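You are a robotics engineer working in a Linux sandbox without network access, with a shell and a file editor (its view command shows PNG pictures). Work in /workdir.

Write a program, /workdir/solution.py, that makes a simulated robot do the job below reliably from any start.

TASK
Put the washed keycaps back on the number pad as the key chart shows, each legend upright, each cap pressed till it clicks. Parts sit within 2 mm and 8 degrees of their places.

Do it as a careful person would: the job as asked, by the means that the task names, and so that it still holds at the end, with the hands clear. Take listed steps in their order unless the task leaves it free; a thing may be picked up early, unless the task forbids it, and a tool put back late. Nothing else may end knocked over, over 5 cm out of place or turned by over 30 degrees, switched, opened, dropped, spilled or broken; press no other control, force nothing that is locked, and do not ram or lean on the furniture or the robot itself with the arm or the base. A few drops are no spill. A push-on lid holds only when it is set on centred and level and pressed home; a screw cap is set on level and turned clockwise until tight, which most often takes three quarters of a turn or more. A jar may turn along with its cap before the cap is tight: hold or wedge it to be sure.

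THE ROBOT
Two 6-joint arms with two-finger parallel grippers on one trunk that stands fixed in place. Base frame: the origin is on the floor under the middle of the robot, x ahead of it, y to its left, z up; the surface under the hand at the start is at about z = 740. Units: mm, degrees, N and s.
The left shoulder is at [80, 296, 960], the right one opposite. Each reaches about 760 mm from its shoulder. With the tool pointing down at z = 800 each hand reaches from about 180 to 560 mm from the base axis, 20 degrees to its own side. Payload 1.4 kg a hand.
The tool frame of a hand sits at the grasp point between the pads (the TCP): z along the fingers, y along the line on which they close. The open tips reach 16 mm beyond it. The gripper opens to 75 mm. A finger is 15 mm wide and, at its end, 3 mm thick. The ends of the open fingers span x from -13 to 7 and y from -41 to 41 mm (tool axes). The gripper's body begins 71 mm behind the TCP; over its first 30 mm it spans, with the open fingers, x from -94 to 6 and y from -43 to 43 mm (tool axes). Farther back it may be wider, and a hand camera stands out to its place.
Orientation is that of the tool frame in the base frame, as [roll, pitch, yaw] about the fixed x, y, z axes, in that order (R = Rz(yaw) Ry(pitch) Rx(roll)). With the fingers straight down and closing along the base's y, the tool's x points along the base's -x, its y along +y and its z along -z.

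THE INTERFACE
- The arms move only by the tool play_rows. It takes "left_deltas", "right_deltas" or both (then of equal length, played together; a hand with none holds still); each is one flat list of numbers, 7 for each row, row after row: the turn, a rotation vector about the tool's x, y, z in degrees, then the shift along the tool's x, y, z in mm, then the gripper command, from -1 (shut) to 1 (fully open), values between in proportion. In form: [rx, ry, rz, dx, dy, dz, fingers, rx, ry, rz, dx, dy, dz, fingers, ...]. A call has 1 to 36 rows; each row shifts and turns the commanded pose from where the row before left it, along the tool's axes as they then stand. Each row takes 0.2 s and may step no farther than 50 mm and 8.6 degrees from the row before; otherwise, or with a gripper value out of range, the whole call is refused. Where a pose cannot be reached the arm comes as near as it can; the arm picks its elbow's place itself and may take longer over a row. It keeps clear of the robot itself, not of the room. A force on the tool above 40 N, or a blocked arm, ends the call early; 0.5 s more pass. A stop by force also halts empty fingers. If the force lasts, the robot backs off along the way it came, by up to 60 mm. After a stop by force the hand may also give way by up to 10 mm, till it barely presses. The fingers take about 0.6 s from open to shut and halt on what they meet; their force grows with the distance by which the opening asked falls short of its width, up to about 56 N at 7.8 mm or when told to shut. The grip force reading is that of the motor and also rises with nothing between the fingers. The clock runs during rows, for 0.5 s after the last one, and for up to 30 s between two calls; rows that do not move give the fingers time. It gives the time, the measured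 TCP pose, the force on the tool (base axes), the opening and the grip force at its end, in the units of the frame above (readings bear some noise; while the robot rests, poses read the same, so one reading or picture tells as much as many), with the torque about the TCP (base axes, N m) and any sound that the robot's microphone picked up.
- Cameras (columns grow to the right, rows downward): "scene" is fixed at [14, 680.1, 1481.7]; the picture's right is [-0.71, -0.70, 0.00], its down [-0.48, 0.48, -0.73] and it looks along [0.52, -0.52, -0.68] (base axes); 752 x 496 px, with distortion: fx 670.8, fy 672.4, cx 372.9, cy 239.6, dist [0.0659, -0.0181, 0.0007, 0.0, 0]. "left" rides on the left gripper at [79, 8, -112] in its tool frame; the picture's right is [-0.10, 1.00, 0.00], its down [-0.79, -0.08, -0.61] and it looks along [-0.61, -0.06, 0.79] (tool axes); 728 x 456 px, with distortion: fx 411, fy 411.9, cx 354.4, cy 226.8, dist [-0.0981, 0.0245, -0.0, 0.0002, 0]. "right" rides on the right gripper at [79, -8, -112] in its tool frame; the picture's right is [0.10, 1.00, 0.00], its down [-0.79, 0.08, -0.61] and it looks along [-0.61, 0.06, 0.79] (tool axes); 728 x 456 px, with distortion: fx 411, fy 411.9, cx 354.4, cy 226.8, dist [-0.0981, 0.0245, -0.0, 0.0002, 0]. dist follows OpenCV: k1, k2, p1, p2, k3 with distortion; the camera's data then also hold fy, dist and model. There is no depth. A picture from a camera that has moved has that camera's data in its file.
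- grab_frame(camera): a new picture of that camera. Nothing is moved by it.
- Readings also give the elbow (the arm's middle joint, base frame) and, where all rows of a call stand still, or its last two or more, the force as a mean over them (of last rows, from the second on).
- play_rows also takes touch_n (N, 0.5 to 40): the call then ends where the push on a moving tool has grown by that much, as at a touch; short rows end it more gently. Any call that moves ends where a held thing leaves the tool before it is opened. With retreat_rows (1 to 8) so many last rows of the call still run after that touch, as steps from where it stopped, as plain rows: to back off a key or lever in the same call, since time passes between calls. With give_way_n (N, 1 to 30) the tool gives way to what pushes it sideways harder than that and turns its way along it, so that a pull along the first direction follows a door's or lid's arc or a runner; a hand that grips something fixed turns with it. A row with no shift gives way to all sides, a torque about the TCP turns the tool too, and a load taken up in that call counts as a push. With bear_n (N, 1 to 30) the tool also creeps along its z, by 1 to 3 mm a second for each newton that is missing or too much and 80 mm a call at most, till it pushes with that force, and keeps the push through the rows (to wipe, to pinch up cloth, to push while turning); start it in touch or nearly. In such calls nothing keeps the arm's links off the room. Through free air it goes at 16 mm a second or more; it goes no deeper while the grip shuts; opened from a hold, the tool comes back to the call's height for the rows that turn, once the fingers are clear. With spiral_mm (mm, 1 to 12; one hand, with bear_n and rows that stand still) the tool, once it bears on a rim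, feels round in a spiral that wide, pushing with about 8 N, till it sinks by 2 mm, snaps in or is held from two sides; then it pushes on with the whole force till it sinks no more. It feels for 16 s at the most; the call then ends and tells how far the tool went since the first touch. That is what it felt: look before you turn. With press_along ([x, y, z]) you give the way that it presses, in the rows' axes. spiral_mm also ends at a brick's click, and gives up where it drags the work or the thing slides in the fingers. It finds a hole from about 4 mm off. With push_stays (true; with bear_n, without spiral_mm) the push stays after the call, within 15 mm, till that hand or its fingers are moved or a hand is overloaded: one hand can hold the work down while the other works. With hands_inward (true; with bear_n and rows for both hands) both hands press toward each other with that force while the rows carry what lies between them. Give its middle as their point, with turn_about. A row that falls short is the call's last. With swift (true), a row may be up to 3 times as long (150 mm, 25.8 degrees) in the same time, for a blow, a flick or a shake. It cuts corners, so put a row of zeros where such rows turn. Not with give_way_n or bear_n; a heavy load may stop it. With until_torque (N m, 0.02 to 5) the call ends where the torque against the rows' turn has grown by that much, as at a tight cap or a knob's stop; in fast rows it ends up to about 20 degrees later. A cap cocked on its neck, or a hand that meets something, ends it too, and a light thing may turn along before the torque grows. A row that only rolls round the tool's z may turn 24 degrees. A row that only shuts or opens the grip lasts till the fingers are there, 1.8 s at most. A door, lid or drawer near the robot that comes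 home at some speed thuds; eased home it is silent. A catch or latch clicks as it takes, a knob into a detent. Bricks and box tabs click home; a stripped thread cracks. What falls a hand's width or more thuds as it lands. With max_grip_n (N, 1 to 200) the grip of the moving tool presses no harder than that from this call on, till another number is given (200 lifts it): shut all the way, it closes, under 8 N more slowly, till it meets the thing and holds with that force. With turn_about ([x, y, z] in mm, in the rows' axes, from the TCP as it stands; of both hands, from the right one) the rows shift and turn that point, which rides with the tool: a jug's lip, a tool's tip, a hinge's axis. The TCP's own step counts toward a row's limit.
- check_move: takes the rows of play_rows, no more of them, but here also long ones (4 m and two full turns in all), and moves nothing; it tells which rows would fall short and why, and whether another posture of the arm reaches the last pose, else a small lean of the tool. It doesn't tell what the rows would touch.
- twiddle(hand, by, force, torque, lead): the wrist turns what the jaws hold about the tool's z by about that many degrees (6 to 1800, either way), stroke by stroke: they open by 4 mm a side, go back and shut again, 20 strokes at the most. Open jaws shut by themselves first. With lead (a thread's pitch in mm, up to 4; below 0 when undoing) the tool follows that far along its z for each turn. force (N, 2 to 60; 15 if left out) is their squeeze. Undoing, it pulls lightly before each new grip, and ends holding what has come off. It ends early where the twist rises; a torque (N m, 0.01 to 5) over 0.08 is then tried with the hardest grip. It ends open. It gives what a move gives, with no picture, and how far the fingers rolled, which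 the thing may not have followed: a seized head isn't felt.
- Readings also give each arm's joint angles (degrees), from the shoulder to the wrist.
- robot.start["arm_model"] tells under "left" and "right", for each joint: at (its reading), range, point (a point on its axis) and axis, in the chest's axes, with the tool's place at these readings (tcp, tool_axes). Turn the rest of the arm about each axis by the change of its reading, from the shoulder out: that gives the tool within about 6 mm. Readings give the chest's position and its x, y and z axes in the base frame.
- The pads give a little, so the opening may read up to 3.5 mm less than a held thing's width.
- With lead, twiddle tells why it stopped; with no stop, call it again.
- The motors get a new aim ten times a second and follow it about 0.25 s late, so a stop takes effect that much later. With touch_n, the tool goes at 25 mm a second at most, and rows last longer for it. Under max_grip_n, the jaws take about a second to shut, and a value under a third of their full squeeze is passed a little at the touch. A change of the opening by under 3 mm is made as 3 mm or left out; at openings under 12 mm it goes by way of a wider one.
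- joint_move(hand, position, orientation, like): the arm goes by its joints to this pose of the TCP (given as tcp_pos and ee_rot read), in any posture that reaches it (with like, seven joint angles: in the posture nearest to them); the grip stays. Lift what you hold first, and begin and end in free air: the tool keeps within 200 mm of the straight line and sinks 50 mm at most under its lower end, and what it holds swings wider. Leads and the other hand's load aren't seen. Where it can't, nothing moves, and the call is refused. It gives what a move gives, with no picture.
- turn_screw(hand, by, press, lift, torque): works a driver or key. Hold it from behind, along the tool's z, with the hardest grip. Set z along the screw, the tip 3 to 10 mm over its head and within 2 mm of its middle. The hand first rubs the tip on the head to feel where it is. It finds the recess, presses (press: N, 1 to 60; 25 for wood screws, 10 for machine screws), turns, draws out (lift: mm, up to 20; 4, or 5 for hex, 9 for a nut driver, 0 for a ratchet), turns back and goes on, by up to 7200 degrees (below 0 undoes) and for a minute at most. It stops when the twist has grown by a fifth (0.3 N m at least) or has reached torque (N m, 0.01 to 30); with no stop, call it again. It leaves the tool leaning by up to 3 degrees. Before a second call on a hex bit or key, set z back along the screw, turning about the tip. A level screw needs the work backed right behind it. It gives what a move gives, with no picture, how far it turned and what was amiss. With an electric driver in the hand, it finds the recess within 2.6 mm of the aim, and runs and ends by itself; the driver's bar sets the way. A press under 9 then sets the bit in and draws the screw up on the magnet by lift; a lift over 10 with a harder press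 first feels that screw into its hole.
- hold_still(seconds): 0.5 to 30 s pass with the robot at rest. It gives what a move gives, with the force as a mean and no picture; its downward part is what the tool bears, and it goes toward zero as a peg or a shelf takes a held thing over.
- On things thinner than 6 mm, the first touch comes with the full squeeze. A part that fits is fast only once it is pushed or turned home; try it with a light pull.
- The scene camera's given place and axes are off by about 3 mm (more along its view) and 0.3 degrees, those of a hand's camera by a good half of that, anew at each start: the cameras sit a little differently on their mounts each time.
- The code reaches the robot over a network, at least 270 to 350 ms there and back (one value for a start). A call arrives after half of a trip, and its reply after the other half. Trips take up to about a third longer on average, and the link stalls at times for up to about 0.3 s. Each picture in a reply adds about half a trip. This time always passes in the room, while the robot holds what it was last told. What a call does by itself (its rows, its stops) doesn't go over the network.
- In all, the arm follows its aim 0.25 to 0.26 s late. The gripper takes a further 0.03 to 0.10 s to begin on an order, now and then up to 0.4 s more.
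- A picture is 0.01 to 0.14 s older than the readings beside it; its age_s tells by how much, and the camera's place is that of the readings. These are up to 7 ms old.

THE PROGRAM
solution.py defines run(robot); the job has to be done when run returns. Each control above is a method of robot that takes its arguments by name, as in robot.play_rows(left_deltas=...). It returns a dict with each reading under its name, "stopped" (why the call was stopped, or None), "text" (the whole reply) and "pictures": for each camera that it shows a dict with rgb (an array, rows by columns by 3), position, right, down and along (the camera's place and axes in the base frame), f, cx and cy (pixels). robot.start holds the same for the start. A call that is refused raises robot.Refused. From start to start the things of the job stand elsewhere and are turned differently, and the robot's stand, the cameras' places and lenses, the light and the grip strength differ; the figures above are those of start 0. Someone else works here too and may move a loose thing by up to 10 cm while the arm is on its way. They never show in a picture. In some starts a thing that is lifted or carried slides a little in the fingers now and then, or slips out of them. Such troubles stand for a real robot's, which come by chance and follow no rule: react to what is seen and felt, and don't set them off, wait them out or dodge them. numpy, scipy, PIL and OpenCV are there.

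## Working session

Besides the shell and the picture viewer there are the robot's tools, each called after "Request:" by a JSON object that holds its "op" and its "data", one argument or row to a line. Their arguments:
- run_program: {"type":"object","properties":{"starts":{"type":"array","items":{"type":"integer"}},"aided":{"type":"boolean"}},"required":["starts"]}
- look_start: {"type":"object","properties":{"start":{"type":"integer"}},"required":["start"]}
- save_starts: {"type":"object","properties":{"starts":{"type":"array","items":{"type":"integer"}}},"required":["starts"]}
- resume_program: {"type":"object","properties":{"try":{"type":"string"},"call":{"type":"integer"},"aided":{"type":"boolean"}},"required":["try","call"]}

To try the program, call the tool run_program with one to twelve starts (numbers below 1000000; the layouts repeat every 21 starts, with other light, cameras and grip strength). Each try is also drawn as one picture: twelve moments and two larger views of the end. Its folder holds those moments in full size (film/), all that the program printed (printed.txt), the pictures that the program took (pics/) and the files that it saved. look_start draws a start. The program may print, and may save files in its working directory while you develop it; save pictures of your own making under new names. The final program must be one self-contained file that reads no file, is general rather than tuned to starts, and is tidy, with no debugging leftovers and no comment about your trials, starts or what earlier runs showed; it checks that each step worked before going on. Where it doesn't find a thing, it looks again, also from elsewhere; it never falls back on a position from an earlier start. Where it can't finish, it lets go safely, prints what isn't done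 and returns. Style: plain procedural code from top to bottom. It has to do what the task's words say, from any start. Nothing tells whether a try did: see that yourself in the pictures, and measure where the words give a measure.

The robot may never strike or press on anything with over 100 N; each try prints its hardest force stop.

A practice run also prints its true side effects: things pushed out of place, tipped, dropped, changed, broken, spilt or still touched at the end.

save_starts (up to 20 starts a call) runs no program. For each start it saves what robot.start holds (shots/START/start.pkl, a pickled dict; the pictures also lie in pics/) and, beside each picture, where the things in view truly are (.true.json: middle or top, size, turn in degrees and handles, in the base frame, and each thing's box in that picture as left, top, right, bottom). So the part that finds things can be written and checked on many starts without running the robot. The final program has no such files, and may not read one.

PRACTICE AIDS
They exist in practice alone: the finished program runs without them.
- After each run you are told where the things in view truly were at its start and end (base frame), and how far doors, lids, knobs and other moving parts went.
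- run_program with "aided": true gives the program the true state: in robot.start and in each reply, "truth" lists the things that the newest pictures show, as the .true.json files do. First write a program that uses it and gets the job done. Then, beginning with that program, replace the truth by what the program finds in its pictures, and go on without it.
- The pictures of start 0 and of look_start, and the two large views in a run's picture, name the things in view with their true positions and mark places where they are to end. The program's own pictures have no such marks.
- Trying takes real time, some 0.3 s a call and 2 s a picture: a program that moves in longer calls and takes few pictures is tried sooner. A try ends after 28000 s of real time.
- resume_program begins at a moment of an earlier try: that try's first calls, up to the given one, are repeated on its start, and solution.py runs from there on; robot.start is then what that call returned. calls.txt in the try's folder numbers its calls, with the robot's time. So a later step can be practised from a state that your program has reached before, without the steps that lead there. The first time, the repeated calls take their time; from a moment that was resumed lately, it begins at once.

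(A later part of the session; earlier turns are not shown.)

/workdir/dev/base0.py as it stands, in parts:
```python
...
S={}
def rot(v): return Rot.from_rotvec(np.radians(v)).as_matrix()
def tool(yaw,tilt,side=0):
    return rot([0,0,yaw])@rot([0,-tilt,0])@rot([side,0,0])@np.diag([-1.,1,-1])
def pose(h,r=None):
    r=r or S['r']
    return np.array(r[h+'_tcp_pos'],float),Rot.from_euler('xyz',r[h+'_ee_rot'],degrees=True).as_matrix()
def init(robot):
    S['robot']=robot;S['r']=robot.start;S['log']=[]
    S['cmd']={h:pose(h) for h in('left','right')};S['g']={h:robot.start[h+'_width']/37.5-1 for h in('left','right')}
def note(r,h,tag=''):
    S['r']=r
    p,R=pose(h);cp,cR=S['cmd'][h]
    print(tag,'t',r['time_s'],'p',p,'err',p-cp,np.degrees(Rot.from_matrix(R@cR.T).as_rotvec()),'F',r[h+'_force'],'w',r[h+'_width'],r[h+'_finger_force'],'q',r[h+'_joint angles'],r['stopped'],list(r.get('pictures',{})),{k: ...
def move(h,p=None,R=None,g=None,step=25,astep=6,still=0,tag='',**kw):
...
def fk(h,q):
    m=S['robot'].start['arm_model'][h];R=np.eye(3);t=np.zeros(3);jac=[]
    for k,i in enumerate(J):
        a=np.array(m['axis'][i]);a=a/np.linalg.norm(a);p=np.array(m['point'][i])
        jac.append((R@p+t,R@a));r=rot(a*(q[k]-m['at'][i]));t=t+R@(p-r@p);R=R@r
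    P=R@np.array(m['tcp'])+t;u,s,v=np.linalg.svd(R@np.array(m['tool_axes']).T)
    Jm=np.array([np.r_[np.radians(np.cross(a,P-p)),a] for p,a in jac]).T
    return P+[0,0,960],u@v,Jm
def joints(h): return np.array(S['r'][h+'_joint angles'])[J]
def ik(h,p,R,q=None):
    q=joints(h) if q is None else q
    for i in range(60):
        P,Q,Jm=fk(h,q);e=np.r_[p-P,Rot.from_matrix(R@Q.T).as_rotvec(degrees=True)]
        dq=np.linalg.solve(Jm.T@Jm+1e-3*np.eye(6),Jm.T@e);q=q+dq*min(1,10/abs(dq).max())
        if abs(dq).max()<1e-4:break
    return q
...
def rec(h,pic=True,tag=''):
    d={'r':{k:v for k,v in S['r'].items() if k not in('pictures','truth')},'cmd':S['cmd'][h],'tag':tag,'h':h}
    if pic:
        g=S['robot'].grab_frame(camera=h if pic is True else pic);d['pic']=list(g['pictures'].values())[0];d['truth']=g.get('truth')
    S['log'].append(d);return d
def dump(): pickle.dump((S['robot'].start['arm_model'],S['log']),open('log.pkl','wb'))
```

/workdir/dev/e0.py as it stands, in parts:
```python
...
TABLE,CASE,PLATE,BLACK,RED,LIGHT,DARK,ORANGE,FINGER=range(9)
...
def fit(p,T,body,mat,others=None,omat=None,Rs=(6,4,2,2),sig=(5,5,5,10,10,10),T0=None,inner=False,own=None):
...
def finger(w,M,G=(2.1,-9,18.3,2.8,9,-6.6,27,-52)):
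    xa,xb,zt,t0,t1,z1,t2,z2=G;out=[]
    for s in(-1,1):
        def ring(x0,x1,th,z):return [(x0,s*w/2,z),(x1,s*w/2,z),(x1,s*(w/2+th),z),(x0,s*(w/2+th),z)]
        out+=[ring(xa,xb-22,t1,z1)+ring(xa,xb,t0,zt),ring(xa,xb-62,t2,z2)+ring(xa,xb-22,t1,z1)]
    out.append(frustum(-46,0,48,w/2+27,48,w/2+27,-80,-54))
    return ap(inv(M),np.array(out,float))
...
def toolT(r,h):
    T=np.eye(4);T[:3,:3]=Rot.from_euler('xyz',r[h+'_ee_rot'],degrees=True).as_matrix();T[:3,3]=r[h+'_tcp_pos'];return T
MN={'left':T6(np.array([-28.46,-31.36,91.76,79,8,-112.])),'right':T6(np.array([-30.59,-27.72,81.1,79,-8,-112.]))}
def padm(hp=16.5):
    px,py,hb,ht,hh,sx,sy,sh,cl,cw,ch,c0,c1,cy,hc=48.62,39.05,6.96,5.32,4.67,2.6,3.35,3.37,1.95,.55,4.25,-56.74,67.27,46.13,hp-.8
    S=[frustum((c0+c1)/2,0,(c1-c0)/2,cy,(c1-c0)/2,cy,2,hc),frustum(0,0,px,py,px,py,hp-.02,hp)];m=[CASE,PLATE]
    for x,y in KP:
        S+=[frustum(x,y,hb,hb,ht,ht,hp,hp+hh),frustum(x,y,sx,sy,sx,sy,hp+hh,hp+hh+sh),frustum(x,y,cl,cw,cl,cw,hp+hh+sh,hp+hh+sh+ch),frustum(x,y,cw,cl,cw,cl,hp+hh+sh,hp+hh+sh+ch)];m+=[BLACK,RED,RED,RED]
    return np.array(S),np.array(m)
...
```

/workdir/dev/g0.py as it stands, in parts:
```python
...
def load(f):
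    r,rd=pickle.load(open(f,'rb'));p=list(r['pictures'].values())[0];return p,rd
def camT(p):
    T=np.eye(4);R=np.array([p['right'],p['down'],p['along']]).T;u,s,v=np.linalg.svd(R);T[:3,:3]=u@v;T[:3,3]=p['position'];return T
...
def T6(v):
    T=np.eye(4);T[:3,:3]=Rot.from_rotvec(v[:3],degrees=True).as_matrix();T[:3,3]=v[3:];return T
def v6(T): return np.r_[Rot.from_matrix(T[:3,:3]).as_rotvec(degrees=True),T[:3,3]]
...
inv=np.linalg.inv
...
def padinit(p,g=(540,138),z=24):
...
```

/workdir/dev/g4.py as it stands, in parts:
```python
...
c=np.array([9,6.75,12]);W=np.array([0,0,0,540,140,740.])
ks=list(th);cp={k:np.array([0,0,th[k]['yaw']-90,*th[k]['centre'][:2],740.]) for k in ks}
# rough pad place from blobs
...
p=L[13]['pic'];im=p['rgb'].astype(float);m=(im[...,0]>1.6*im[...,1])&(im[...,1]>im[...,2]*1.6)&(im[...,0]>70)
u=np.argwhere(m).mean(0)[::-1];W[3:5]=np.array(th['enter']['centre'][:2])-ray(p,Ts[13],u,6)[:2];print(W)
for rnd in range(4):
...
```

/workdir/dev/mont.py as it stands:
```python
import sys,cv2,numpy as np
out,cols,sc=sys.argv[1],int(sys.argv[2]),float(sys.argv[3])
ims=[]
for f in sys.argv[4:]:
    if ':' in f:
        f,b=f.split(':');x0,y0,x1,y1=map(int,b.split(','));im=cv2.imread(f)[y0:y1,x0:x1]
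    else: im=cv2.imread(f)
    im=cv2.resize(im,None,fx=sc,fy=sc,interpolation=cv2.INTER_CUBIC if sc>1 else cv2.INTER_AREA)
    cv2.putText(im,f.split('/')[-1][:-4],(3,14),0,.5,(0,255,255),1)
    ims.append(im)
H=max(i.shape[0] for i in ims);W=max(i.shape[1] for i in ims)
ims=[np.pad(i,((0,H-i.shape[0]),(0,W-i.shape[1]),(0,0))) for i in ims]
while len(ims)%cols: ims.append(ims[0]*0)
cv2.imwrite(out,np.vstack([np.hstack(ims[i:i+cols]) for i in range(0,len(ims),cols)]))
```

View /workdir/dev/v.png

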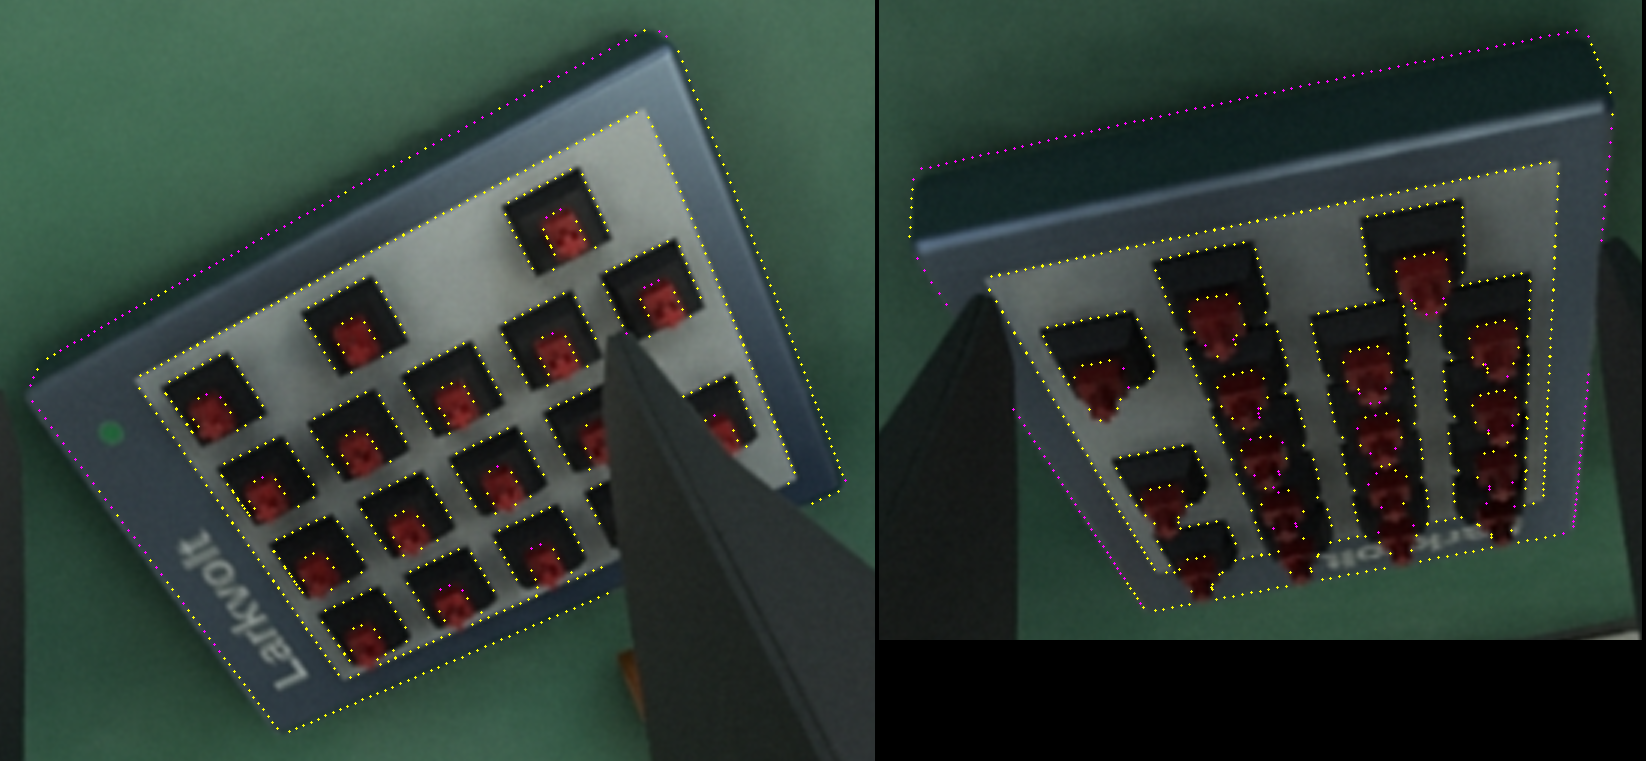

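```bash
cd /workdir; sed -i "s/\['yaw'\]-90/['yaw']+90/g; s/^u=np.argwhere(m)/m[200:]=0;u=np.argwhere(m)/" dev/g4.py; time python3 dev/g4.py
```

```text
[  0.     0.     0.   524.36 149.97 740.  ]
52 [ 8.93  6.77 12.38] [  0.     0.     0.41 523.08 149.6  739.5 ] 0.5434794842268101
52 [ 8.89  6.8  12.38] [  0.     0.     0.33 522.79 149.66 739.34] 0.5471966014255346
50 [ 8.91  6.76 12.41] [  0.     0.     0.39 522.7  149.73 739.34] 0.47312742205548797
48 [ 8.97  6.7  12.45] [  0.     0.     0.42 522.73 149.49 739.46] 0.42319373400072074
[[ 0.69 -0.03 -0.24 -0.04  0.   -0.    0.17  0.    0.    0.   -0.34  0.    0.14 -0.03  0.44 -0.61]
 [-1.2   0.84  0.3  -0.12  0.    0.    0.27  0.    0.    0.    0.34  0.   -0.35 -0.51 -0.49  0.44]
 [ 0.21 -0.21  0.23 -0.13  0.   -0.06  0.22  0.    0.    0.   -0.44  0.   -0.16 -0.09  0.24  0.06]]
real	0m10.918s
user	0m11.983s
sys	0m1.039s
```

View /workdir/dev/v.png

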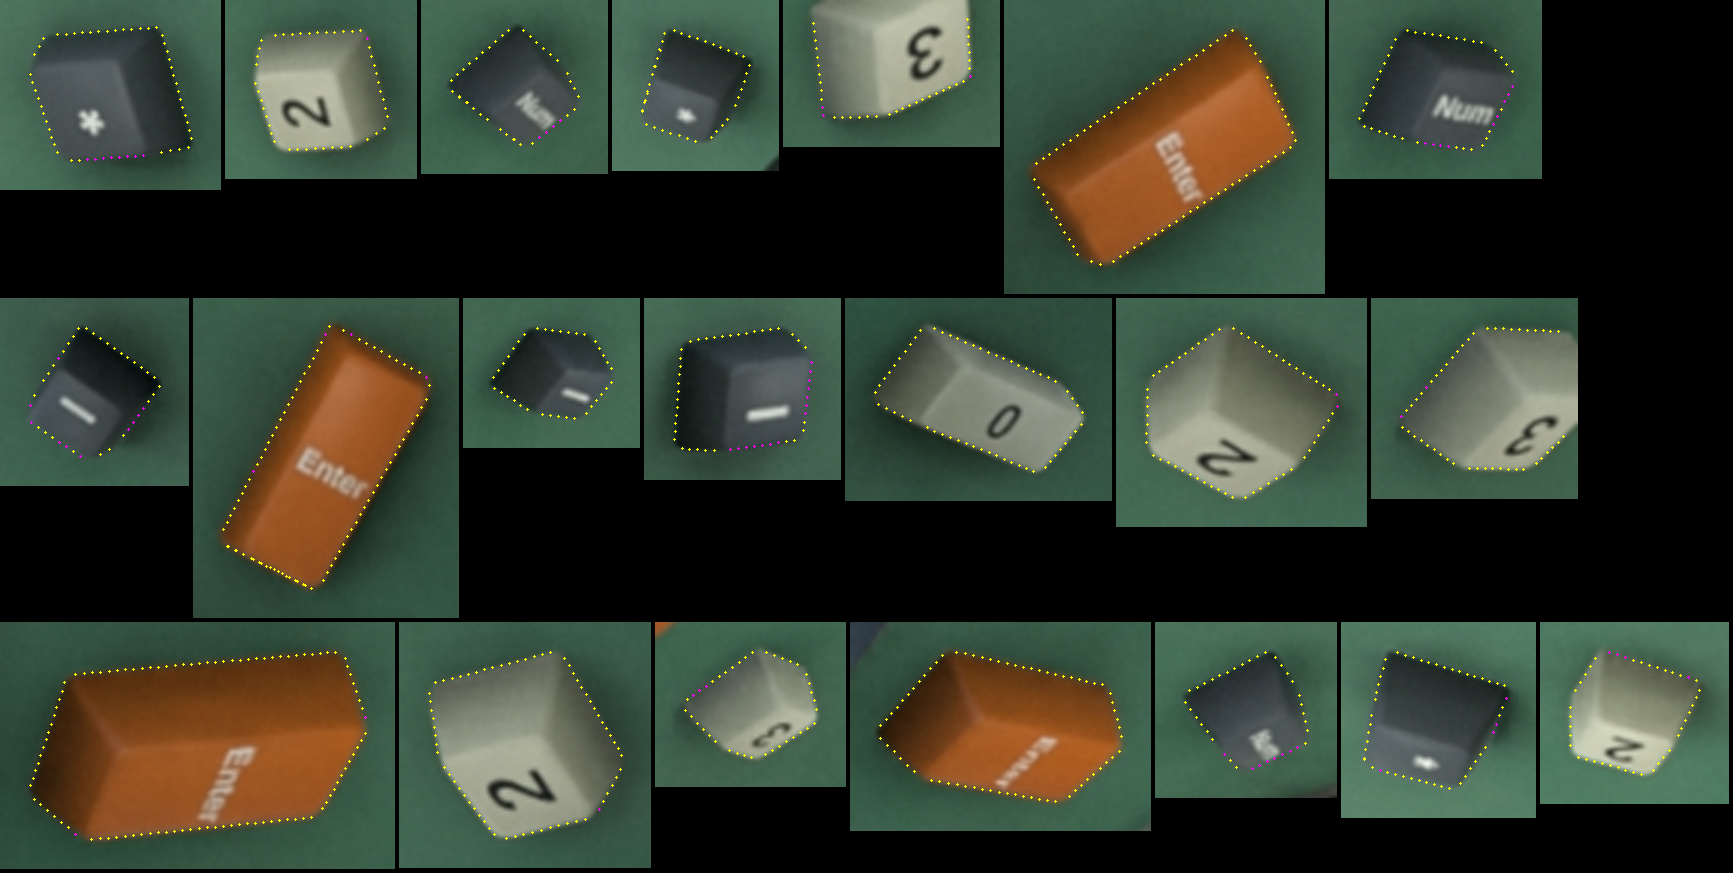

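```bash
cd /workdir; cat > dev/g5.py <<'E'
from e0 import *
import base0 as B, types
am,log=pickle.load(open('runs/004_start0/log.pkl','rb'))
B.S['robot']=types.SimpleNamespace(start={'arm_model':am})
np.set_printoptions(precision=2,suppress=True,linewidth=200,formatter={'float':lambda x:'%6.2f'%x})
g,Ts=pickle.load(open('dev/pad.pkl','rb'));W=T6(pickle.load(open('dev/W.pkl','rb')))
M=MN['left'];F=finger(75,M);Bd,m=padm();T=Ts[13];prev=log[0];iv=0;out=[]
for d in log:
    if d['tag'] not in('','ramp','view'):continue
    if d['tag']=='view':T=Ts[iv];iv+=1
    else:T=inv(camT(d['pic']))@camT(prev['pic'])@T
    prev=d
    T,H,sc=fit(d['pic'],T,Bd,m,F,[FINGER]*5,Rs=(6,4,2,2))
    h='left';B.S['r']=d['r'];p,R=B.pose(h);qm=B.ik(h,p,R);C=W@inv(T)@inv(M);qt=B.ik(h,C[:3,3],C[:3,:3]);qc=B.ik(h,*d['cmd'])
    print(d['tag'][:1],'%.2f'%sc,qm,'true-read',qt-qm,C[:3,3]-p,'cam',(inv(toolT(d['r'],h))@camT(d['pic']))[:3,3]-M[:3,3])
    out.append((qm,qt,qc))
pickle.dump(out,open('dev/q.pkl','wb'))
E
python3 dev/g5.py | awk 'NR%2==1 || NR>33'
```

```text
 0.84 [ 18.74  51.18  60.94  59.43  91.89  18.44] true-read [  0.88   3.33  -6.51   6.98   3.21  -2.13] [ -4.26   5.42   2.48] cam [ -0.15  -0.65  -1.50]
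r 0.83 [ 19.19  51.34  60.70  60.38  92.61  18.92] true-read [  0.95   3.25  -6.15   6.50   3.28  -1.97] [ -3.86   4.88   1.80] cam [  0.01  -1.26   0.12]
r 0.81 [ 19.76  51.43  61.37  60.58  93.47  19.93] true-read [  0.93   3.30  -6.28   6.57   3.31  -2.00] [ -3.35   5.12   2.29] cam [ -0.12  -1.06  -0.09]
r 0.81 [ 20.19  52.19  61.89  61.56  94.08  20.45] true-read [  0.89   3.29  -6.35   6.70   3.21  -2.01] [ -3.26   5.24   3.23] cam [ -0.03  -0.82  -0.29]
r 0.81 [ 20.82  52.65  62.24  62.16  95.12  21.34] true-read [  0.88   3.37  -6.48   6.65   3.18  -1.99] [ -2.43   5.03   3.56] cam [ -0.24  -1.09  -0.07]
r 0.82 [ 20.68  52.67  62.27  62.39  95.01  21.30] true-read [  1.07   3.48  -6.68   6.74   3.33  -1.91] [ -2.43   3.91   3.60] cam [ -0.09  -0.84  -0.10]
r 0.82 [ 20.45  52.62  61.77  61.74  94.70  21.04] true-read [  1.25   3.40  -6.39   6.64   3.26  -1.98] [ -3.96   2.70   2.70] cam [ -0.26  -1.09  -0.25]
r 0.81 [ 20.19  52.57  61.32  61.29  94.02  20.24] true-read [  1.32   3.52  -6.54   6.78   3.40  -1.96] [ -4.31   2.57   2.16] cam [  0.17  -0.83  -0.15]
r 0.83 [ 19.54  52.46  60.77  60.42  93.08  19.32] true-read [  1.33   3.45  -6.26   6.59   3.39  -1.85] [ -4.93   2.42   0.99] cam [  0.13  -1.30  -0.10]
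r 0.82 [ 19.11  52.53  60.39  59.72  92.33  18.95] true-read [  1.31   3.29  -5.90   6.32   3.43  -1.97] [ -5.20   2.69   0.25] cam [  0.33  -0.79   0.14]
r 0.86 [ 18.54  52.26  60.00  59.08  91.56  17.94] true-read [  1.32   3.43  -6.10   6.41   3.41  -2.00] [ -5.18   2.41  -0.38] cam [  0.07  -1.11   0.08]
r 0.86 [ 18.11  52.25  59.62  58.59  91.04  17.47] true-read [  1.31   3.34  -5.92   6.22   3.31  -2.13] [ -5.22   2.16  -0.79] cam [ -0.23  -0.68  -0.17]
r 0.86 [ 17.52  52.01  58.55  57.51  89.95  16.58] true-read [  1.30   2.79  -5.39   5.52   3.43  -2.15] [ -3.85   1.88   0.49] cam [ -1.43  -1.04  -1.50]
r 0.87 [ 17.76  51.69  58.57  57.14  90.13  16.48] true-read [  1.06   3.04  -5.25   5.84   3.28  -2.05] [ -5.65   4.04  -2.10] cam [  0.30  -0.92  -0.24]
r 0.85 [ 17.87  51.56  59.13  57.57  90.20  16.54] true-read [  0.98   3.22  -5.74   6.18   3.34  -2.01] [ -4.83   4.75  -1.21] cam [ -0.08  -1.08  -0.09]
r 0.87 [ 18.22  51.80  59.36  58.58  91.11  17.73] true-read [  0.91   3.07  -5.54   6.09   3.33  -2.09] [ -4.83   5.46  -0.41] cam [  0.41  -0.74   0.10]
r 0.83 [ 18.89  51.81  60.60  59.34  92.15  18.49] true-read [  0.89   3.21  -5.89   6.43   3.19  -2.07] [ -4.65   5.36   0.70] cam [  0.34  -0.71  -0.14]
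v 0.84 [ 18.86  53.68  59.05  66.37  90.41  48.15] true-read [  1.16   4.23  -8.15   7.38   3.46  -1.56] [ -2.19   2.57   1.49] cam [  0.56  -1.45  -0.11]
v 0.83 [ 17.76  54.79  59.72  61.71  89.41 -11.91] true-read [  1.04   3.05  -5.69   6.21   3.21  -2.44] [ -3.55   4.19   2.67] cam [ -0.41  -0.26   0.37]
v 0.76 [ 18.02  53.21  61.88  65.64  89.46 -41.28] true-read [  0.59   2.90  -5.11   5.60   3.09  -2.38] [ -1.05   6.37   2.95] cam [ -0.45  -0.56   0.44]
v 0.89 [ 14.81  63.81  47.17  72.36  80.28  84.22] true-read [  1.03   6.07 -17.50   9.06   3.43  -2.14] [ 18.46  -4.29  20.02] cam [  1.00  -2.49  -3.54]
v 0.89 [ 19.73  47.04  82.09  29.24  97.73  19.21] true-read [  0.85   2.43  -4.02   5.40   3.20  -2.90] [ -4.57   6.11  -3.91] cam [ -0.01  -0.76   0.12]
v 0.90 [ 25.83  47.67  75.92  37.11 106.76  42.45] true-read [  0.85   3.34  -5.94   6.71   3.38  -2.55] [ -2.77   5.60  -2.19] cam [ -0.32  -1.99  -0.36]
v 0.80 [ 15.83  42.73  89.59  24.50  88.68  -3.09] true-read [  1.09   2.14  -3.48   5.25   3.25  -3.02] [ -5.27   4.42  -4.42] cam [ -0.14  -0.38   0.30]
v 0.80 [ 22.54  36.78 101.13  20.42  98.53  19.77] true-read [  0.80   2.15  -3.39   5.13   3.34  -2.47] [ -3.63   7.40  -3.39] cam [  0.18  -2.06   0.19]
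v 0.78 [ 24.01  31.82 113.16   4.60 102.65  20.46] true-read [  0.77   2.01  -2.95   4.51   3.24  -2.75] [ -2.35   7.06  -5.31] cam [ -0.42  -1.72   0.59]
v 0.86 [ 21.13  47.53  77.57  53.68  90.46  20.83] true-read [  1.15   2.73  -5.47   6.60   3.21  -2.65] [ -3.18   4.53   4.44] cam [  0.69  -0.83  -1.44]
v 0.77 [ 22.13  35.10  78.26  66.94  90.21  22.03] true-read [  0.76   3.13  -5.18   5.53   3.35  -2.74] [  0.23   7.15   2.85] cam [ -0.10  -1.15  -0.19]
v 0.81 [ 19.80  51.80  49.88  82.22  86.99  19.96] true-read [  1.09   4.58  -9.10   7.08   3.19  -2.68] [  0.39   3.23   4.58] cam [ -0.62  -1.42  -1.07]
v 0.84 [ 15.67  33.83  91.52  47.04  76.69 105.66] true-read [  0.99   3.32  -5.66   5.84   3.46  -2.19] [  0.14   1.26  -5.87] cam [  0.83  -0.88   0.06]
```

```bash
cd /workdir; cat > dev/g6.py <<'E'
from e0 import *
import base0 as B, types
am,log=pickle.load(open('runs/004_start0/log.pkl','rb'))
B.S['robot']=types.SimpleNamespace(start={'arm_model':am})
np.set_printoptions(precision=2,suppress=True,linewidth=200,formatter={'float':lambda x:'%6.2f'%x})
Q=pickle.load(open('dev/q.pkl','rb'));L=[d for d in log if d['tag'] in('','ramp','view')]
def FK(q):
    p,R,_=B.fk('left',q);T=np.eye(4);T[:3,:3]=R;T[:3,3]=p;return T
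Mg=T6(np.mean([v6(inv(toolT(d['r'],'left'))@camT(d['pic'])) for d in L[2:33]],0))
qs=[];Tt=[];sg=[]
for d,(qm,qt,qc) in zip(L,Q):
    C=camT(d['pic'])@inv(Mg);q=B.ik('left',C[:3,3],C[:3,:3],qm);qs.append(q);Tt.append(FK(qt));sg.append(np.clip((qc-q)/.35,-1,1))
def res(x,use):
    out=[]
    for i in use:
        e=v6(inv(FK(qs[i]+x[6:12]+x[12:18]*sg[i])@T6(x[:6]))@Tt[i]);out.append(e*[3,3,3,1,1,1])
    return np.concatenate(out+[x[:6]*.01,x[6:12]*.2,x[12:]*.5])
use=[i for i in range(len(L)) if i!=36]
r=least_squares(res,np.zeros(18),args=(use,),loss='soft_l1');print(r.x.reshape(3,6))
e=res(r.x,range(len(L)))[:-18].reshape(-1,6)/[3,3,3,1,1,1]
for i in list(range(0,33,4))+list(range(33,46)):print(i,e[i],L[i]['pic']['age_s'],qs[i])
E
python3 dev/g6.py; sed -n 36,39p runs/004_start0/printed.txt; sed -n 72,80p runs/004_start0/calls.txt
```

```text
[[ -0.27  -0.02   2.49  -0.37  -0.14  -8.70]
 [  0.68   3.32  -4.12   4.31   3.03  -0.01]
 [ -0.20  -0.13   0.09  -0.08  -0.08  -0.05]]
0 [  0.01   0.07  -0.02   0.09  -0.55   0.23] 0.027 [ 18.70  51.31  60.50  60.04  91.86  18.39]
4 [ -0.05   0.05  -0.05   0.05  -0.20  -0.40] 0.016 [ 19.76  51.52  61.23  60.72  93.51  19.96]
8 [  0.04  -0.04  -0.05  -0.38   0.03  -1.00] 0.036 [ 20.80  52.77  62.06  62.31  95.11  21.41]
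12 [  0.02   0.13  -0.07   0.26   0.07   0.47] 0.019 [ 20.45  52.70  61.60  61.84  94.65  21.01]
16 [  0.00  -0.01  -0.12  -0.28  -0.15  -0.60] 0.022 [ 19.57  52.48  60.76  60.46  93.08  19.38]
20 [ -0.04  -0.03  -0.06  -0.38  -0.31  -0.12] 0.031 [ 18.56  52.30  59.99  59.09  91.51  17.91]
24 [ -0.01   0.04  -0.05   0.39  -0.57   0.93] 0.037 [ 17.51  51.63  58.59  57.08  89.94  16.41]
28 [ -0.00  -0.14  -0.02  -0.43  -0.97  -0.71] 0.034 [ 17.86  51.64  59.01  57.68  90.21  16.59]
32 [ -0.02   0.24  -0.03   0.83  -0.23   0.62] 0.016 [ 18.85  51.82  60.65  59.45  92.12  18.49]
33 [ -0.13  -0.20  -0.16   0.09  -2.31  -0.41] 0.043 [ 18.89  53.60  59.24  66.33  90.34  48.44]
34 [  0.15  -0.03  -0.10  -0.42   1.40  -1.98] 0.046 [ 17.74  54.86  59.66  61.60  89.40 -12.17]
35 [ -0.04  -0.28  -0.31   1.13   2.75  -1.11] 0.026 [ 18.06  53.49  61.60  65.83  89.56 -41.42]
36 [  4.95  -1.06   1.02   4.30 -21.24 -23.29] 0.026 [ 14.86  63.10  47.65  71.41  80.24  84.61]
37 [  0.16  -0.00   0.51  -0.59   1.65   0.71] 0.022 [ 19.76  47.03  82.13  29.14  97.78  19.01]
38 [ -0.31   0.18   0.71  -0.69   2.78   2.90] 0.015 [ 25.85  47.95  75.37  37.67 106.77  42.72]
39 [  0.21   0.09   0.45   0.85   1.19   0.43] 0.035 [ 15.84  42.83  89.51  24.51  88.68  -3.41]
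40 [  0.17   0.01   0.60   1.40   2.94   1.45] 0.038 [ 22.59  36.81 101.14  20.38  98.75  20.22]
41 [  0.15   0.05   0.59   2.02   3.46   2.09] 0.035 [ 24.05  31.79 113.24   4.18 102.72  20.54]
42 [ -0.00  -0.03   0.41   0.59   1.56  -0.04] 0.024 [ 21.13  47.63  77.35  54.34  90.31  20.80]
43 [  0.12  -0.36   0.45   0.52   1.59   1.53] 0.041 [ 22.14  35.18  78.14  67.07  90.22  22.03]
44 [  0.16  -0.30   0.36  -1.61   0.64   0.37] 0.048 [ 19.82  51.84  49.42  82.26  86.88  19.91]
45 [ -0.07  -0.43   0.11   0.46   0.23   4.11] 0.034 [ 15.81  33.66  91.83  46.74  76.69 106.14]
 2.6s t 69.2 p [496.8 167.8 822.4] err [-3.2 -2.2 -7.6] [0.77 0.94 0.32] F [9.0, -3.5, 0.5] w 75.0 0.2 q [17.8, 54.7, 0.0, 59.9, 61.6, 89.4, -11.9] None [] {}
 1.9s t 71.9 p [489.3 189.2 828.4] err [ -0.7  -0.8 -11.6] [-0.28  0.88  0.7 ] F [10.9, -4.1, -1.9] w 75.0 0.1 q [18.0, 53.2, 0.0, 61.9, 65.6, 89.5, -41.2] None [] {}
 5.0s t 77.9 p [514.8 106.1 814.9] err [ -5.2   6.1 -15.1] [ 0.81  2.22 -0.52] F [14.4, -3.0, -0.8] w 75.0 0.1 q [14.8, 63.8, 0.0, 47.2, 72.3, 80.3, 84.3] None [] {}
 3.2s t 82.1 p [525.1 141.7 792.7] err [ -4.9   1.7 -12.3] [-0.2   2.1   0.92] F [8.1, -2.5, -2.0] w 75.0 0.1 q [19.7, 47.0, 0.0, 82.1, 29.3, 97.7, 19.2] None [] {}
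72 71.9 s play_rows
73 72.3 s grab_frame
74 77.9 s play_rows
75 78.3 s grab_frame
76 82.1 s play_rows
77 82.4 s grab_frame
78 84.5 s play_rows
79 84.9 s grab_frame
80 87.5 s play_rows
```

```bash
cd /workdir; cat dev/base0.py > solution.py; cat >> solution.py <<'E'
def run(robot):
    init(robot);h='left'
    rec(h);rec(h);rec(h,'scene')
    note(robot.hold_still(seconds=2),h);rec(h)
    S['cmd'][h]=(np.array([520,100,830.]),tool(70,-10))
    move(h,[520,100,845]);rec(h)
    move(h,[520,100,830]);rec(h)
    move(h,[520,100,815]);rec(h);rec(h,'scene')
    dump()
E
```

```text
(no output)
```

Request:
{"op": "resume_program", "data": {
  "try": "runs/004_start0",
  "call": 74
}}

```text
start 0: the program ran to its end; ended at 88 s after 12 calls; force stops 0; side effects: none; picture: runs/005_start0/film.png
truly, at the start (base frame, mm): num lock keycap middle [635.0, 254.0, 746.0], turned 15.0 degrees; slash keycap middle [377.0, 325.0, 746.0], turned 52.0 degrees; star keycap middle [479.0, 14.0, 746.0], turned -69.0 degrees; minus keycap middle [410.0, 136.0, 746.0], turned -19.0 degrees; digit seven keycap middle [592.0, -151.0, 746.0], turned 129.0 degrees; digit eight keycap middle [533.0, 415.0, 746.0], turned -42.0 degrees; digit nine keycap middle [354.0, 164.0, 746.0], turned 82.0 degrees; plus keycap middle [273.0, 6.0, 746.0], turned 119.0 degrees; digit four keycap middle [642.0, 459.0, 746.0], turned 68.0 degrees; digit five keycap middle [565.0, -191.0, 746.0], turned -156.0 degrees; digit six keycap middle [453.0, 396.0, 746.0], turned -145.0 degrees; digit one keycap middle [352.0, 258.0, 746.0], turned -70.0 degrees; digit two keycap middle [518.0, 38.0, 746.0], turned -160.0 degrees; digit three keycap middle [542.0, 310.0, 746.0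], turned -102.0 degrees; enter keycap middle [513.0, 242.0, 746.0], turned -4.0 degrees; digit zero keycap middle [399.0, 227.0, 746.0], turned -49.0 degrees
truly, at the end (base frame, mm): num lock keycap middle [635.0, 254.0, 746.0], turned 15.0 degrees; slash keycap middle [377.0, 325.0, 746.0], turned 52.0 degrees; star keycap middle [479.0, 14.0, 746.0], turned -69.0 degrees; minus keycap middle [410.0, 136.0, 746.0], turned -19.0 degrees; digit eight keycap middle [533.0, 415.0, 746.0], turned -42.0 degrees; digit nine keycap middle [354.0, 164.0, 746.0], turned 82.0 degrees; digit four keycap middle [642.0, 459.0, 746.0], turned 68.0 degrees; digit six keycap middle [453.0, 396.0, 746.0], turned -145.0 degrees; digit one keycap middle [352.0, 258.0, 746.0], turned -70.0 degrees; digit two keycap middle [518.0, 38.0, 746.0], turned -160.0 degrees; digit three keycap middle [542.0, 310.0, 746.0], turned -102.0 degrees; enter keycap middle [513.0, 242.0, 746.0], turned -4.0 degrees; digit zero keycap middle [399.0, 227.0, 746.0], turned -49.0 degrees; decimal point keycap middle [603.0, 10.0, 746.0], turned -142.0 degrees; plus switch stem middle [532.0, 121.0, 765.0], slid to -0.0 (shut 0.0, open 3.0); enter switch stem middle [494.0, 120.0, 765.0], slid to -0.0 (shut 0.0, open 3.0)
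truly, parts that move: plus switch stem slides from 0 (shut) to 3 (open) mm: -0 at the start, -0 to -0 on the way, -0 at the end; enter switch stem slides from 0 (shut) to 3 (open) mm: -0 at the start, -0 to -0 on the way, -0 at the end
 t 82.3 p [518.2 105.  818.2] err [ 3.4 -1.3  3.3] [-0.28 -1.05  0.29] F [10.8, -2.7, -0.5] w 75.0 0.1 q [14.8, 63.1, 0.0, 47.7, 71.4, 80.3, 84.5] None [] {}
 0.7s t 83.8 p [517.9 104.8 827.2] err [ -2.1   4.8 -17.8] [ 0.53  1.17 -0.22] F [0.2, 1.2, -2.8] w 75.0 0.1 q [14.8, 62.6, 0.0, 46.6, 73.0, 80.2, 84.6] None [] {}
 0.6s t 85.4 p [517.9 104.6 820.9] err [-2.1  4.6 -9.1] [ 0.53  1.17 -0.22] F [10.4, -3.1, -1.7] w 75.0 0.1 q [14.9, 63.0, 0.0, 47.3, 71.9, 80.2, 84.6] None [] {}
 0.6s t 86.9 p [518.  104.8 808.5] err [-2.   4.8 -6.5] [ 0.46  0.98 -0.19] F [9.3, -1.5, -0.8] w 75.0 0.1 q [14.9, 63.3, 0.0, 49.5, 69.2, 80.2, 84.6] None [] {}
```

```bash
cd /workdir; cat > dev/g7.py <<'E'
from e0 import *
am,log=pickle.load(open('runs/005_start0/log.pkl','rb'))
Bd,m=padm();F=finger(75,MN['left'])
for i,d in enumerate(log):
    p=d['pic']
    if p['f']!=411: cv2.imwrite(f'dev/s{i}.png',p['rgb'][:,:,::-1]);continue
    T,e=padinit(p,z=25.5);T,H,sc=fit(p,T,Bd,m,F,[FINGER]*5);print(i,sc,v6(camT(p)@T))
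E
python3 dev/g7.py; python3 dev/mont.py dev/v.png 2 1 dev/s2.png dev/s7.png
```

```text
0 0.8938388625592417 [ -2.84   2.33   3.93 502.23 146.32 721.41]
1 0.8959923664122137 [ -3.5   -0.19   4.01 516.41 143.46 731.46]
3 0.9159584513692163 [ -4.    -2.13   4.12 526.77 142.06 740.15]
4 0.915057915057915 [ -3.95  -1.99   4.1  526.21 141.88 740.44]
5 0.9122137404580153 [ -3.98  -2.16   4.1  527.05 141.88 739.95]
6 0.9152380952380952 [ -4.01  -2.1    4.07 526.25 142.88 739.55]
```

View /workdir/dev/v.png

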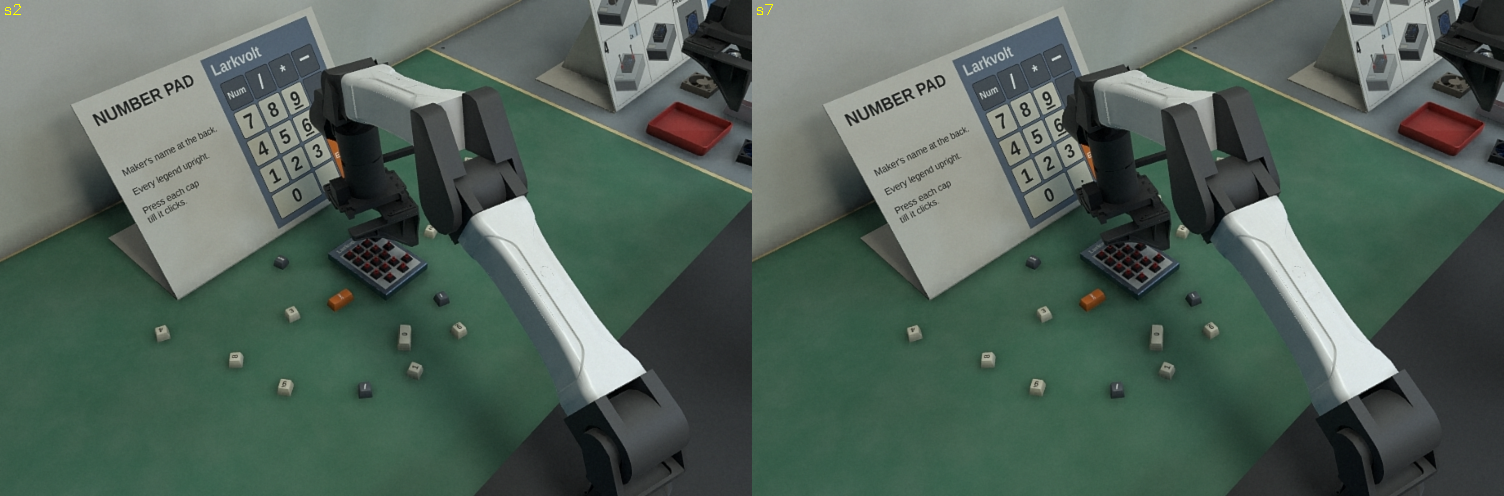

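```bash
cd /workdir; cat >> dev/base0.py <<'E'
def elbow(h,q):
    m=S['robot'].start['arm_model'][h];x=np.array(m['point'][3])
    for k in(1,0):
        a=np.array(m['axis'][k]);p=np.array(m['point'][k]);x=p+rot(a/np.linalg.norm(a)*(q[k]-m['at'][k]))@(x-p)
    return x+[0,0,960]
def qest(h):
    q=joints(h);p,R=pose(h);P,Q,Jm=fk(h,q);E=elbow(h,q)
    Je=np.array([(elbow(h,q+d*.01)-E)*100 for d in np.eye(6)]).T
    A=np.vstack([Jm,Je,np.eye(6)]);b=np.r_[p-P,Rot.from_matrix(R@Q.T).as_rotvec(degrees=True),np.array(S['r'][h+'_elbow'])-E,np.zeros(6)]
    return q+np.linalg.lstsq(A,b,rcond=None)[0]
def playq(h,qs,g=None,**kw):
    if g is not None:S['g'][h]=g
    p0,R0=S['cmd'][h];rows=[]
    for q in qs:
        p,R,_=fk(h,q);rows+=list(Rot.from_matrix(R0.T@R).as_rotvec(degrees=True))+list(R0.T@(p-p0))+[S['g'][h]];p0,R0=p,R
    S['r']=S['robot'].play_rows(**{h+'_deltas':[float(x) for x in rows]},**kw);S['cmd'][h]=(p0,R0)
    return qest(h)
E
cat dev/base0.py > solution.py; cat >> solution.py <<'E'
def run(robot):
    init(robot);h='left';rng=np.random.default_rng(0)
    move(h,[400,140,880],tool(0,20));move(h,[535,120,815],tool(0,27),still=3)
    q0=qest(h);F=np.array([.42,1.5,.65,.7,.55,.55]);out=[]
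    q=playq(h,[q0,q0])
    for i in range(50):
        a=F*rng.uniform(.7,1.9,6)*np.where(q+rng.normal(0,.3,6)<q0,1,-1)
        q1=playq(h,[q+a]*3);q2=playq(h,[q1]*2);out.append(('step',q,a,q1,q2));q=q2
    for i in range(50):
        a=F*rng.uniform(1,3,6)*np.where(q+rng.normal(0,.3,6)<q0,1,-1)
        q1=playq(h,[q+a,q,q]);out.append(('pulse',q,a,q1,q1));q=q1
    for A,n,w in[(3,16,1),(2.2,16,1),(1.8,14,2)]:
      for i in range(15):
        t=q0+rng.normal(0,.3,6)
        q1=playq(h,[t+F*(-1)**k*(A+(.7-A)*k/(n-1)) for k in range(n) for _ in range(w)]+[t,t]);out.append((f'dith{A}',q,t,q1,q1));q=q1
    for i in range(20):
        t=q0+rng.normal(0,.3,6);s=np.array([1,1,1,1,1,1])
        q1=playq(h,[t-s*(F+1.2)]*3+[t+s*(F-1.5+1.5*k/4) for k in range(5)]+[t+s*F,t]);out.append(('run',q,t,q1,q1));q=q1
    pickle.dump(out,open('ctl.pkl','wb'))
E
```

```text
(no output)
```

Request:
{"op": "run_program", "data": {
  "starts": [0,1]
}}

```text
start 0: the program crashed; ended at 150 s after 109 calls; force stops 0; side effects: none; picture: runs/006_start0/film.png
truly, at the start (base frame, mm): num lock keycap middle [635.0, 254.0, 746.0], turned 15.0 degrees; slash keycap middle [377.0, 325.0, 746.0], turned 52.0 degrees; star keycap middle [479.0, 14.0, 746.0], turned -69.0 degrees; minus keycap middle [410.0, 136.0, 746.0], turned -19.0 degrees; digit seven keycap middle [592.0, -151.0, 746.0], turned 129.0 degrees; digit eight keycap middle [533.0, 415.0, 746.0], turned -42.0 degrees; digit nine keycap middle [354.0, 164.0, 746.0], turned 82.0 degrees; plus keycap middle [273.0, 6.0, 746.0], turned 119.0 degrees; digit four keycap middle [642.0, 459.0, 746.0], turned 68.0 degrees; digit five keycap middle [565.0, -191.0, 746.0], turned -156.0 degrees; digit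 six keycap middle [453.0, 396.0, 746.0], turned -145.0 degrees; digit one keycap middle [352.0, 258.0, 746.0], turned -70.0 degrees; digit two keycap middle [518.0, 38.0, 746.0], turned -160.0 degrees; digit three keycap middle [542.0, 310.0, 746.0], turned -102.0 degrees; enter keycap middle [513.0, 242.0, 746.0], turned -4.0 degrees; digit zero keycap middle [399.0, 227.0, 746.0], turned -49.0 degrees
truly, at the end (base frame, mm): num lock keycap middle [635.0, 254.0, 746.0], turned 15.0 degrees; slash keycap middle [377.0, 325.0, 746.0], turned 52.0 degrees; star keycap middle [479.0, 14.0, 746.0], turned -69.0 degrees; minus keycap middle [410.0, 136.0, 746.0], turned -19.0 degrees; digit seven keycap middle [592.0, -151.0, 746.0], turned 129.0 degrees; digit eight keycap middle [533.0, 415.0, 746.0], turned -42.0 degrees; digit nine keycap middle [354.0, 164.0, 746.0], turned 82.0 degrees; plus keycap middle [273.0, 6.0, 746.0], turned 119.0 degrees; digit four keycap middle [642.0, 459.0, 746.0], turned 68.0 degrees; digit five keycap middle [565.0, -191.0, 746.0], turned -156.0 degrees; digit six keycap middle [453.0, 396.0, 746.0], turned -145.0 degrees; digit one keycap middle [352.0, 258.0, 746.0], turned -70.0 degrees; digit two keycap middle [518.0, 38.0, 746.0], turned -160.0 degrees; digit three keycap middle [542.0, 310.0, 746.0], turned -102.0 degrees; enter keycap middle [513.0, 242.0, 746.0], turned -4.0 degrees; digit zero keycap middle [399.0, 227.0, 746.0], turned -49.0 degrees
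 1.6s t 2.3 p [398.  141.  887.2] err [-2.   1.   7.2] [-0.66  0.4  -0.74] F [0.8, 0.8, 2.9] w 75.0 0.1 q [25.8, 17.3, 0.0, 105.6, 38.9, 97.5, 24.0] None [] {}
 1.9s t 5.1 p [529.3 115.7 820.4] err [-5.7 -4.3  5.4] [-0.71  0.3  -0.26] F [-8.1, 3.6, 0.0] w 75.0 0.1 q [22.8, 44.5, 0.0, 80.9, 29.5, 99.3, 20.6] None [] {}
Traceback (most recent call last):
  File "solution.py", line 95, in run
    q1=playq(h,[q+a,q,q]);out.append(('pulse',q,a,q1,q1));q=q1
  File "solution.py", line 83, in playq
    S['r']=S['robot'].play_rows(**{h+'_deltas':[float(x) for x in rows]},**kw);S['cmd'][h]=(p0,R0)
           ~~~~~~~~~~~~~~~~~~~~^^^^^^^^^^^^^^^^^^^^^^^^^^^^^^^^^^^^^^^^^^^^^^^
Refused: row 1 steps farther than a row can; nothing moved

start 1: the program crashed; ended at 226 s after 154 calls; force stops 0; side effects: none; picture: runs/006_start1/film.png
truly, at the start (base frame, mm): num lock keycap middle [363.0, 133.0, 746.0], turned -89.0 degrees; slash keycap middle [438.0, 302.0, 746.0], turned -154.0 degrees; star keycap middle [357.0, 375.0, 746.0], turned 168.0 degrees; minus keycap middle [539.0, 288.0, 746.0], turned 176.0 degrees; digit seven keycap middle [336.0, 74.0, 746.0], turned 74.0 degrees; digit eight keycap middle [558.0, 226.0, 746.0], turned -171.0 degrees; digit nine keycap middle [594.0, -207.0, 746.0], turned -140.0 degrees; plus keycap middle [454.0, -62.0, 746.0], turned -145.0 degrees; digit four keycap middle [600.0, 226.0, 746.0], turned 144.0 degrees; digit five keycap middle [639.0, -176.0, 746.0], turned 5.0 degrees; digit six keycap middle [501.0, 267.0, 746.0], turned -131.0 degrees; digit one keycap middle [505.0, 223.0, 746.0], turned 155.0 degrees; digit two keycap middle [549.0, -28.0, 746.0], turned -17.0 degrees; digit three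 keycap middle [441.0, 10.0, 746.0], turned -59.0 degrees; enter keycap middle [514.0, 376.0, 746.0], turned -97.0 degrees; digit zero keycap middle [523.0, -145.0, 746.0], turned 168.0 degrees
truly, at the end (base frame, mm): num lock keycap middle [363.0, 133.0, 746.0], turned -89.0 degrees; slash keycap middle [438.0, 302.0, 746.0], turned -154.0 degrees; star keycap middle [357.0, 375.0, 746.0], turned 168.0 degrees; minus keycap middle [539.0, 288.0, 746.0], turned 176.0 degrees; digit seven keycap middle [336.0, 74.0, 746.0], turned 74.0 degrees; digit eight keycap middle [558.0, 226.0, 746.0], turned -171.0 degrees; digit nine keycap middle [594.0, -207.0, 746.0], turned -140.0 degrees; plus keycap middle [454.0, -62.0, 746.0], turned -145.0 degrees; digit five keycap middle [639.0, -176.0, 746.0], turned 5.0 degrees; digit six keycap middle [501.0, 267.0, 746.0], turned -131.0 degrees; digit one keycap middle [505.0, 223.0, 746.0], turned 155.0 degrees; digit two keycap middle [549.0, -28.0, 746.0], turned -17.0 degrees; digit three keycap middle [441.0, 10.0, 746.0], turned -59.0 degrees; enter keycap middle [514.0, 376.0, 746.0], turned -97.0 degrees; digit zero keycap middle [523.0, -145.0, 746.0], turned 168.0 degrees; decimal point keycap middle [439.0, -126.0, 746.0], turned 146.0 degrees
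 2.7s t 3.7 p [392.1 142.  881.2] err [-7.9  2.   1.2] [-0.37  1.4  -1.13] F [-4.9, 3.6, -0.7] w 75.0 0.1 q [26.0, 17.4, 0.0, 106.8, 38.7, 97.4, 23.9] None [] {}
 1.7s t 6.7 p [527.7 114.8 820.6] err [-7.3 -5.2  5.6] [-0.62  0.5  -0.42] F [-7.0, 3.0, 1.0] w 75.0 0.1 q [22.9, 44.3, 0.0, 81.0, 29.8, 99.3, 20.6] None [] {}
Traceback (most recent call last):
  File "solution.py", line 99, in run
    q1=playq(h,[t+F*(-1)**k*(A+(.7-A)*k/(n-1)) for k in range(n) for _ in range(w)]+[t,t]);out.append((f'dith{A}',q,t,q1,q1));q=q1
  File "solution.py", line 83, in playq
    S['r']=S['robot'].play_rows(**{h+'_deltas':[float(x) for x in rows]},**kw);S['cmd'][h]=(p0,R0)
           ~~~~~~~~~~~~~~~~~~~~^^^^^^^^^^^^^^^^^^^^^^^^^^^^^^^^^^^^^^^^^^^^^^^
Refused: row 1 steps farther than a row can; nothing moved
```

```bash
cd /workdir; cat dev/base0.py > solution.py; cat >> solution.py <<'E'
def run(robot):
    init(robot);h='left';rng=np.random.default_rng(0)
    move(h,[400,140,880],tool(0,20));move(h,[535,120,830],tool(0,27),still=3)
    q0=qest(h);F=np.array([.42,1.5,.65,.7,.55,.55]);out=[]
    q=playq(h,[q0,q0])
    def P(*a):
        try:return playq(h,*a)
        except robot.Refused as e:return playq(h,*a,swift=True)
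    for i in range(60):
        a=F*rng.uniform(.7,1.9,6)*np.where(q+rng.normal(0,.3,6)<q0,1,-1)
        q1=P([q+a]*3);q2=P([q1]*2);out.append(('step',q,a,q1,q2));q=q2
    for i in range(60):
        a=F*rng.uniform(.9,2.5,6)*np.where(q+rng.normal(0,.3,6)<q0,1,-1)
        q1=P([q+a,q,q]);out.append(('pulse',q,a,q1,q1));q=q1
    pickle.dump(out,open('ctl.pkl','wb'))
    sg=np.array([1,1,-1,1,1,1])
    for A,n,w in[(2.5,16,1),(1.8,14,2)]:
      for i in range(15):
        t=q0+rng.normal(0,.3,6)
        q1=P([t]+[t+sg*F*(-1)**k*(A+(.7-A)*k/(n-1)) for k in range(n) for _ in range(w)]+[t,t]);out.append((f'dith{A}',q,t,q1,q1));q=q1
    for i in range(20):
        t=q0+rng.normal(0,.3,6);s=sg
        q1=P([t]+[t-s*(F+1.2)]*3+[t+s*(F-1.5+1.5*k/4) for k in range(5)]+[t+s*F,t]);out.append(('run',q,t,q1,q1));q=q1
    pickle.dump(out,open('ctl.pkl','wb'))
E
```

```text
(no output)
```

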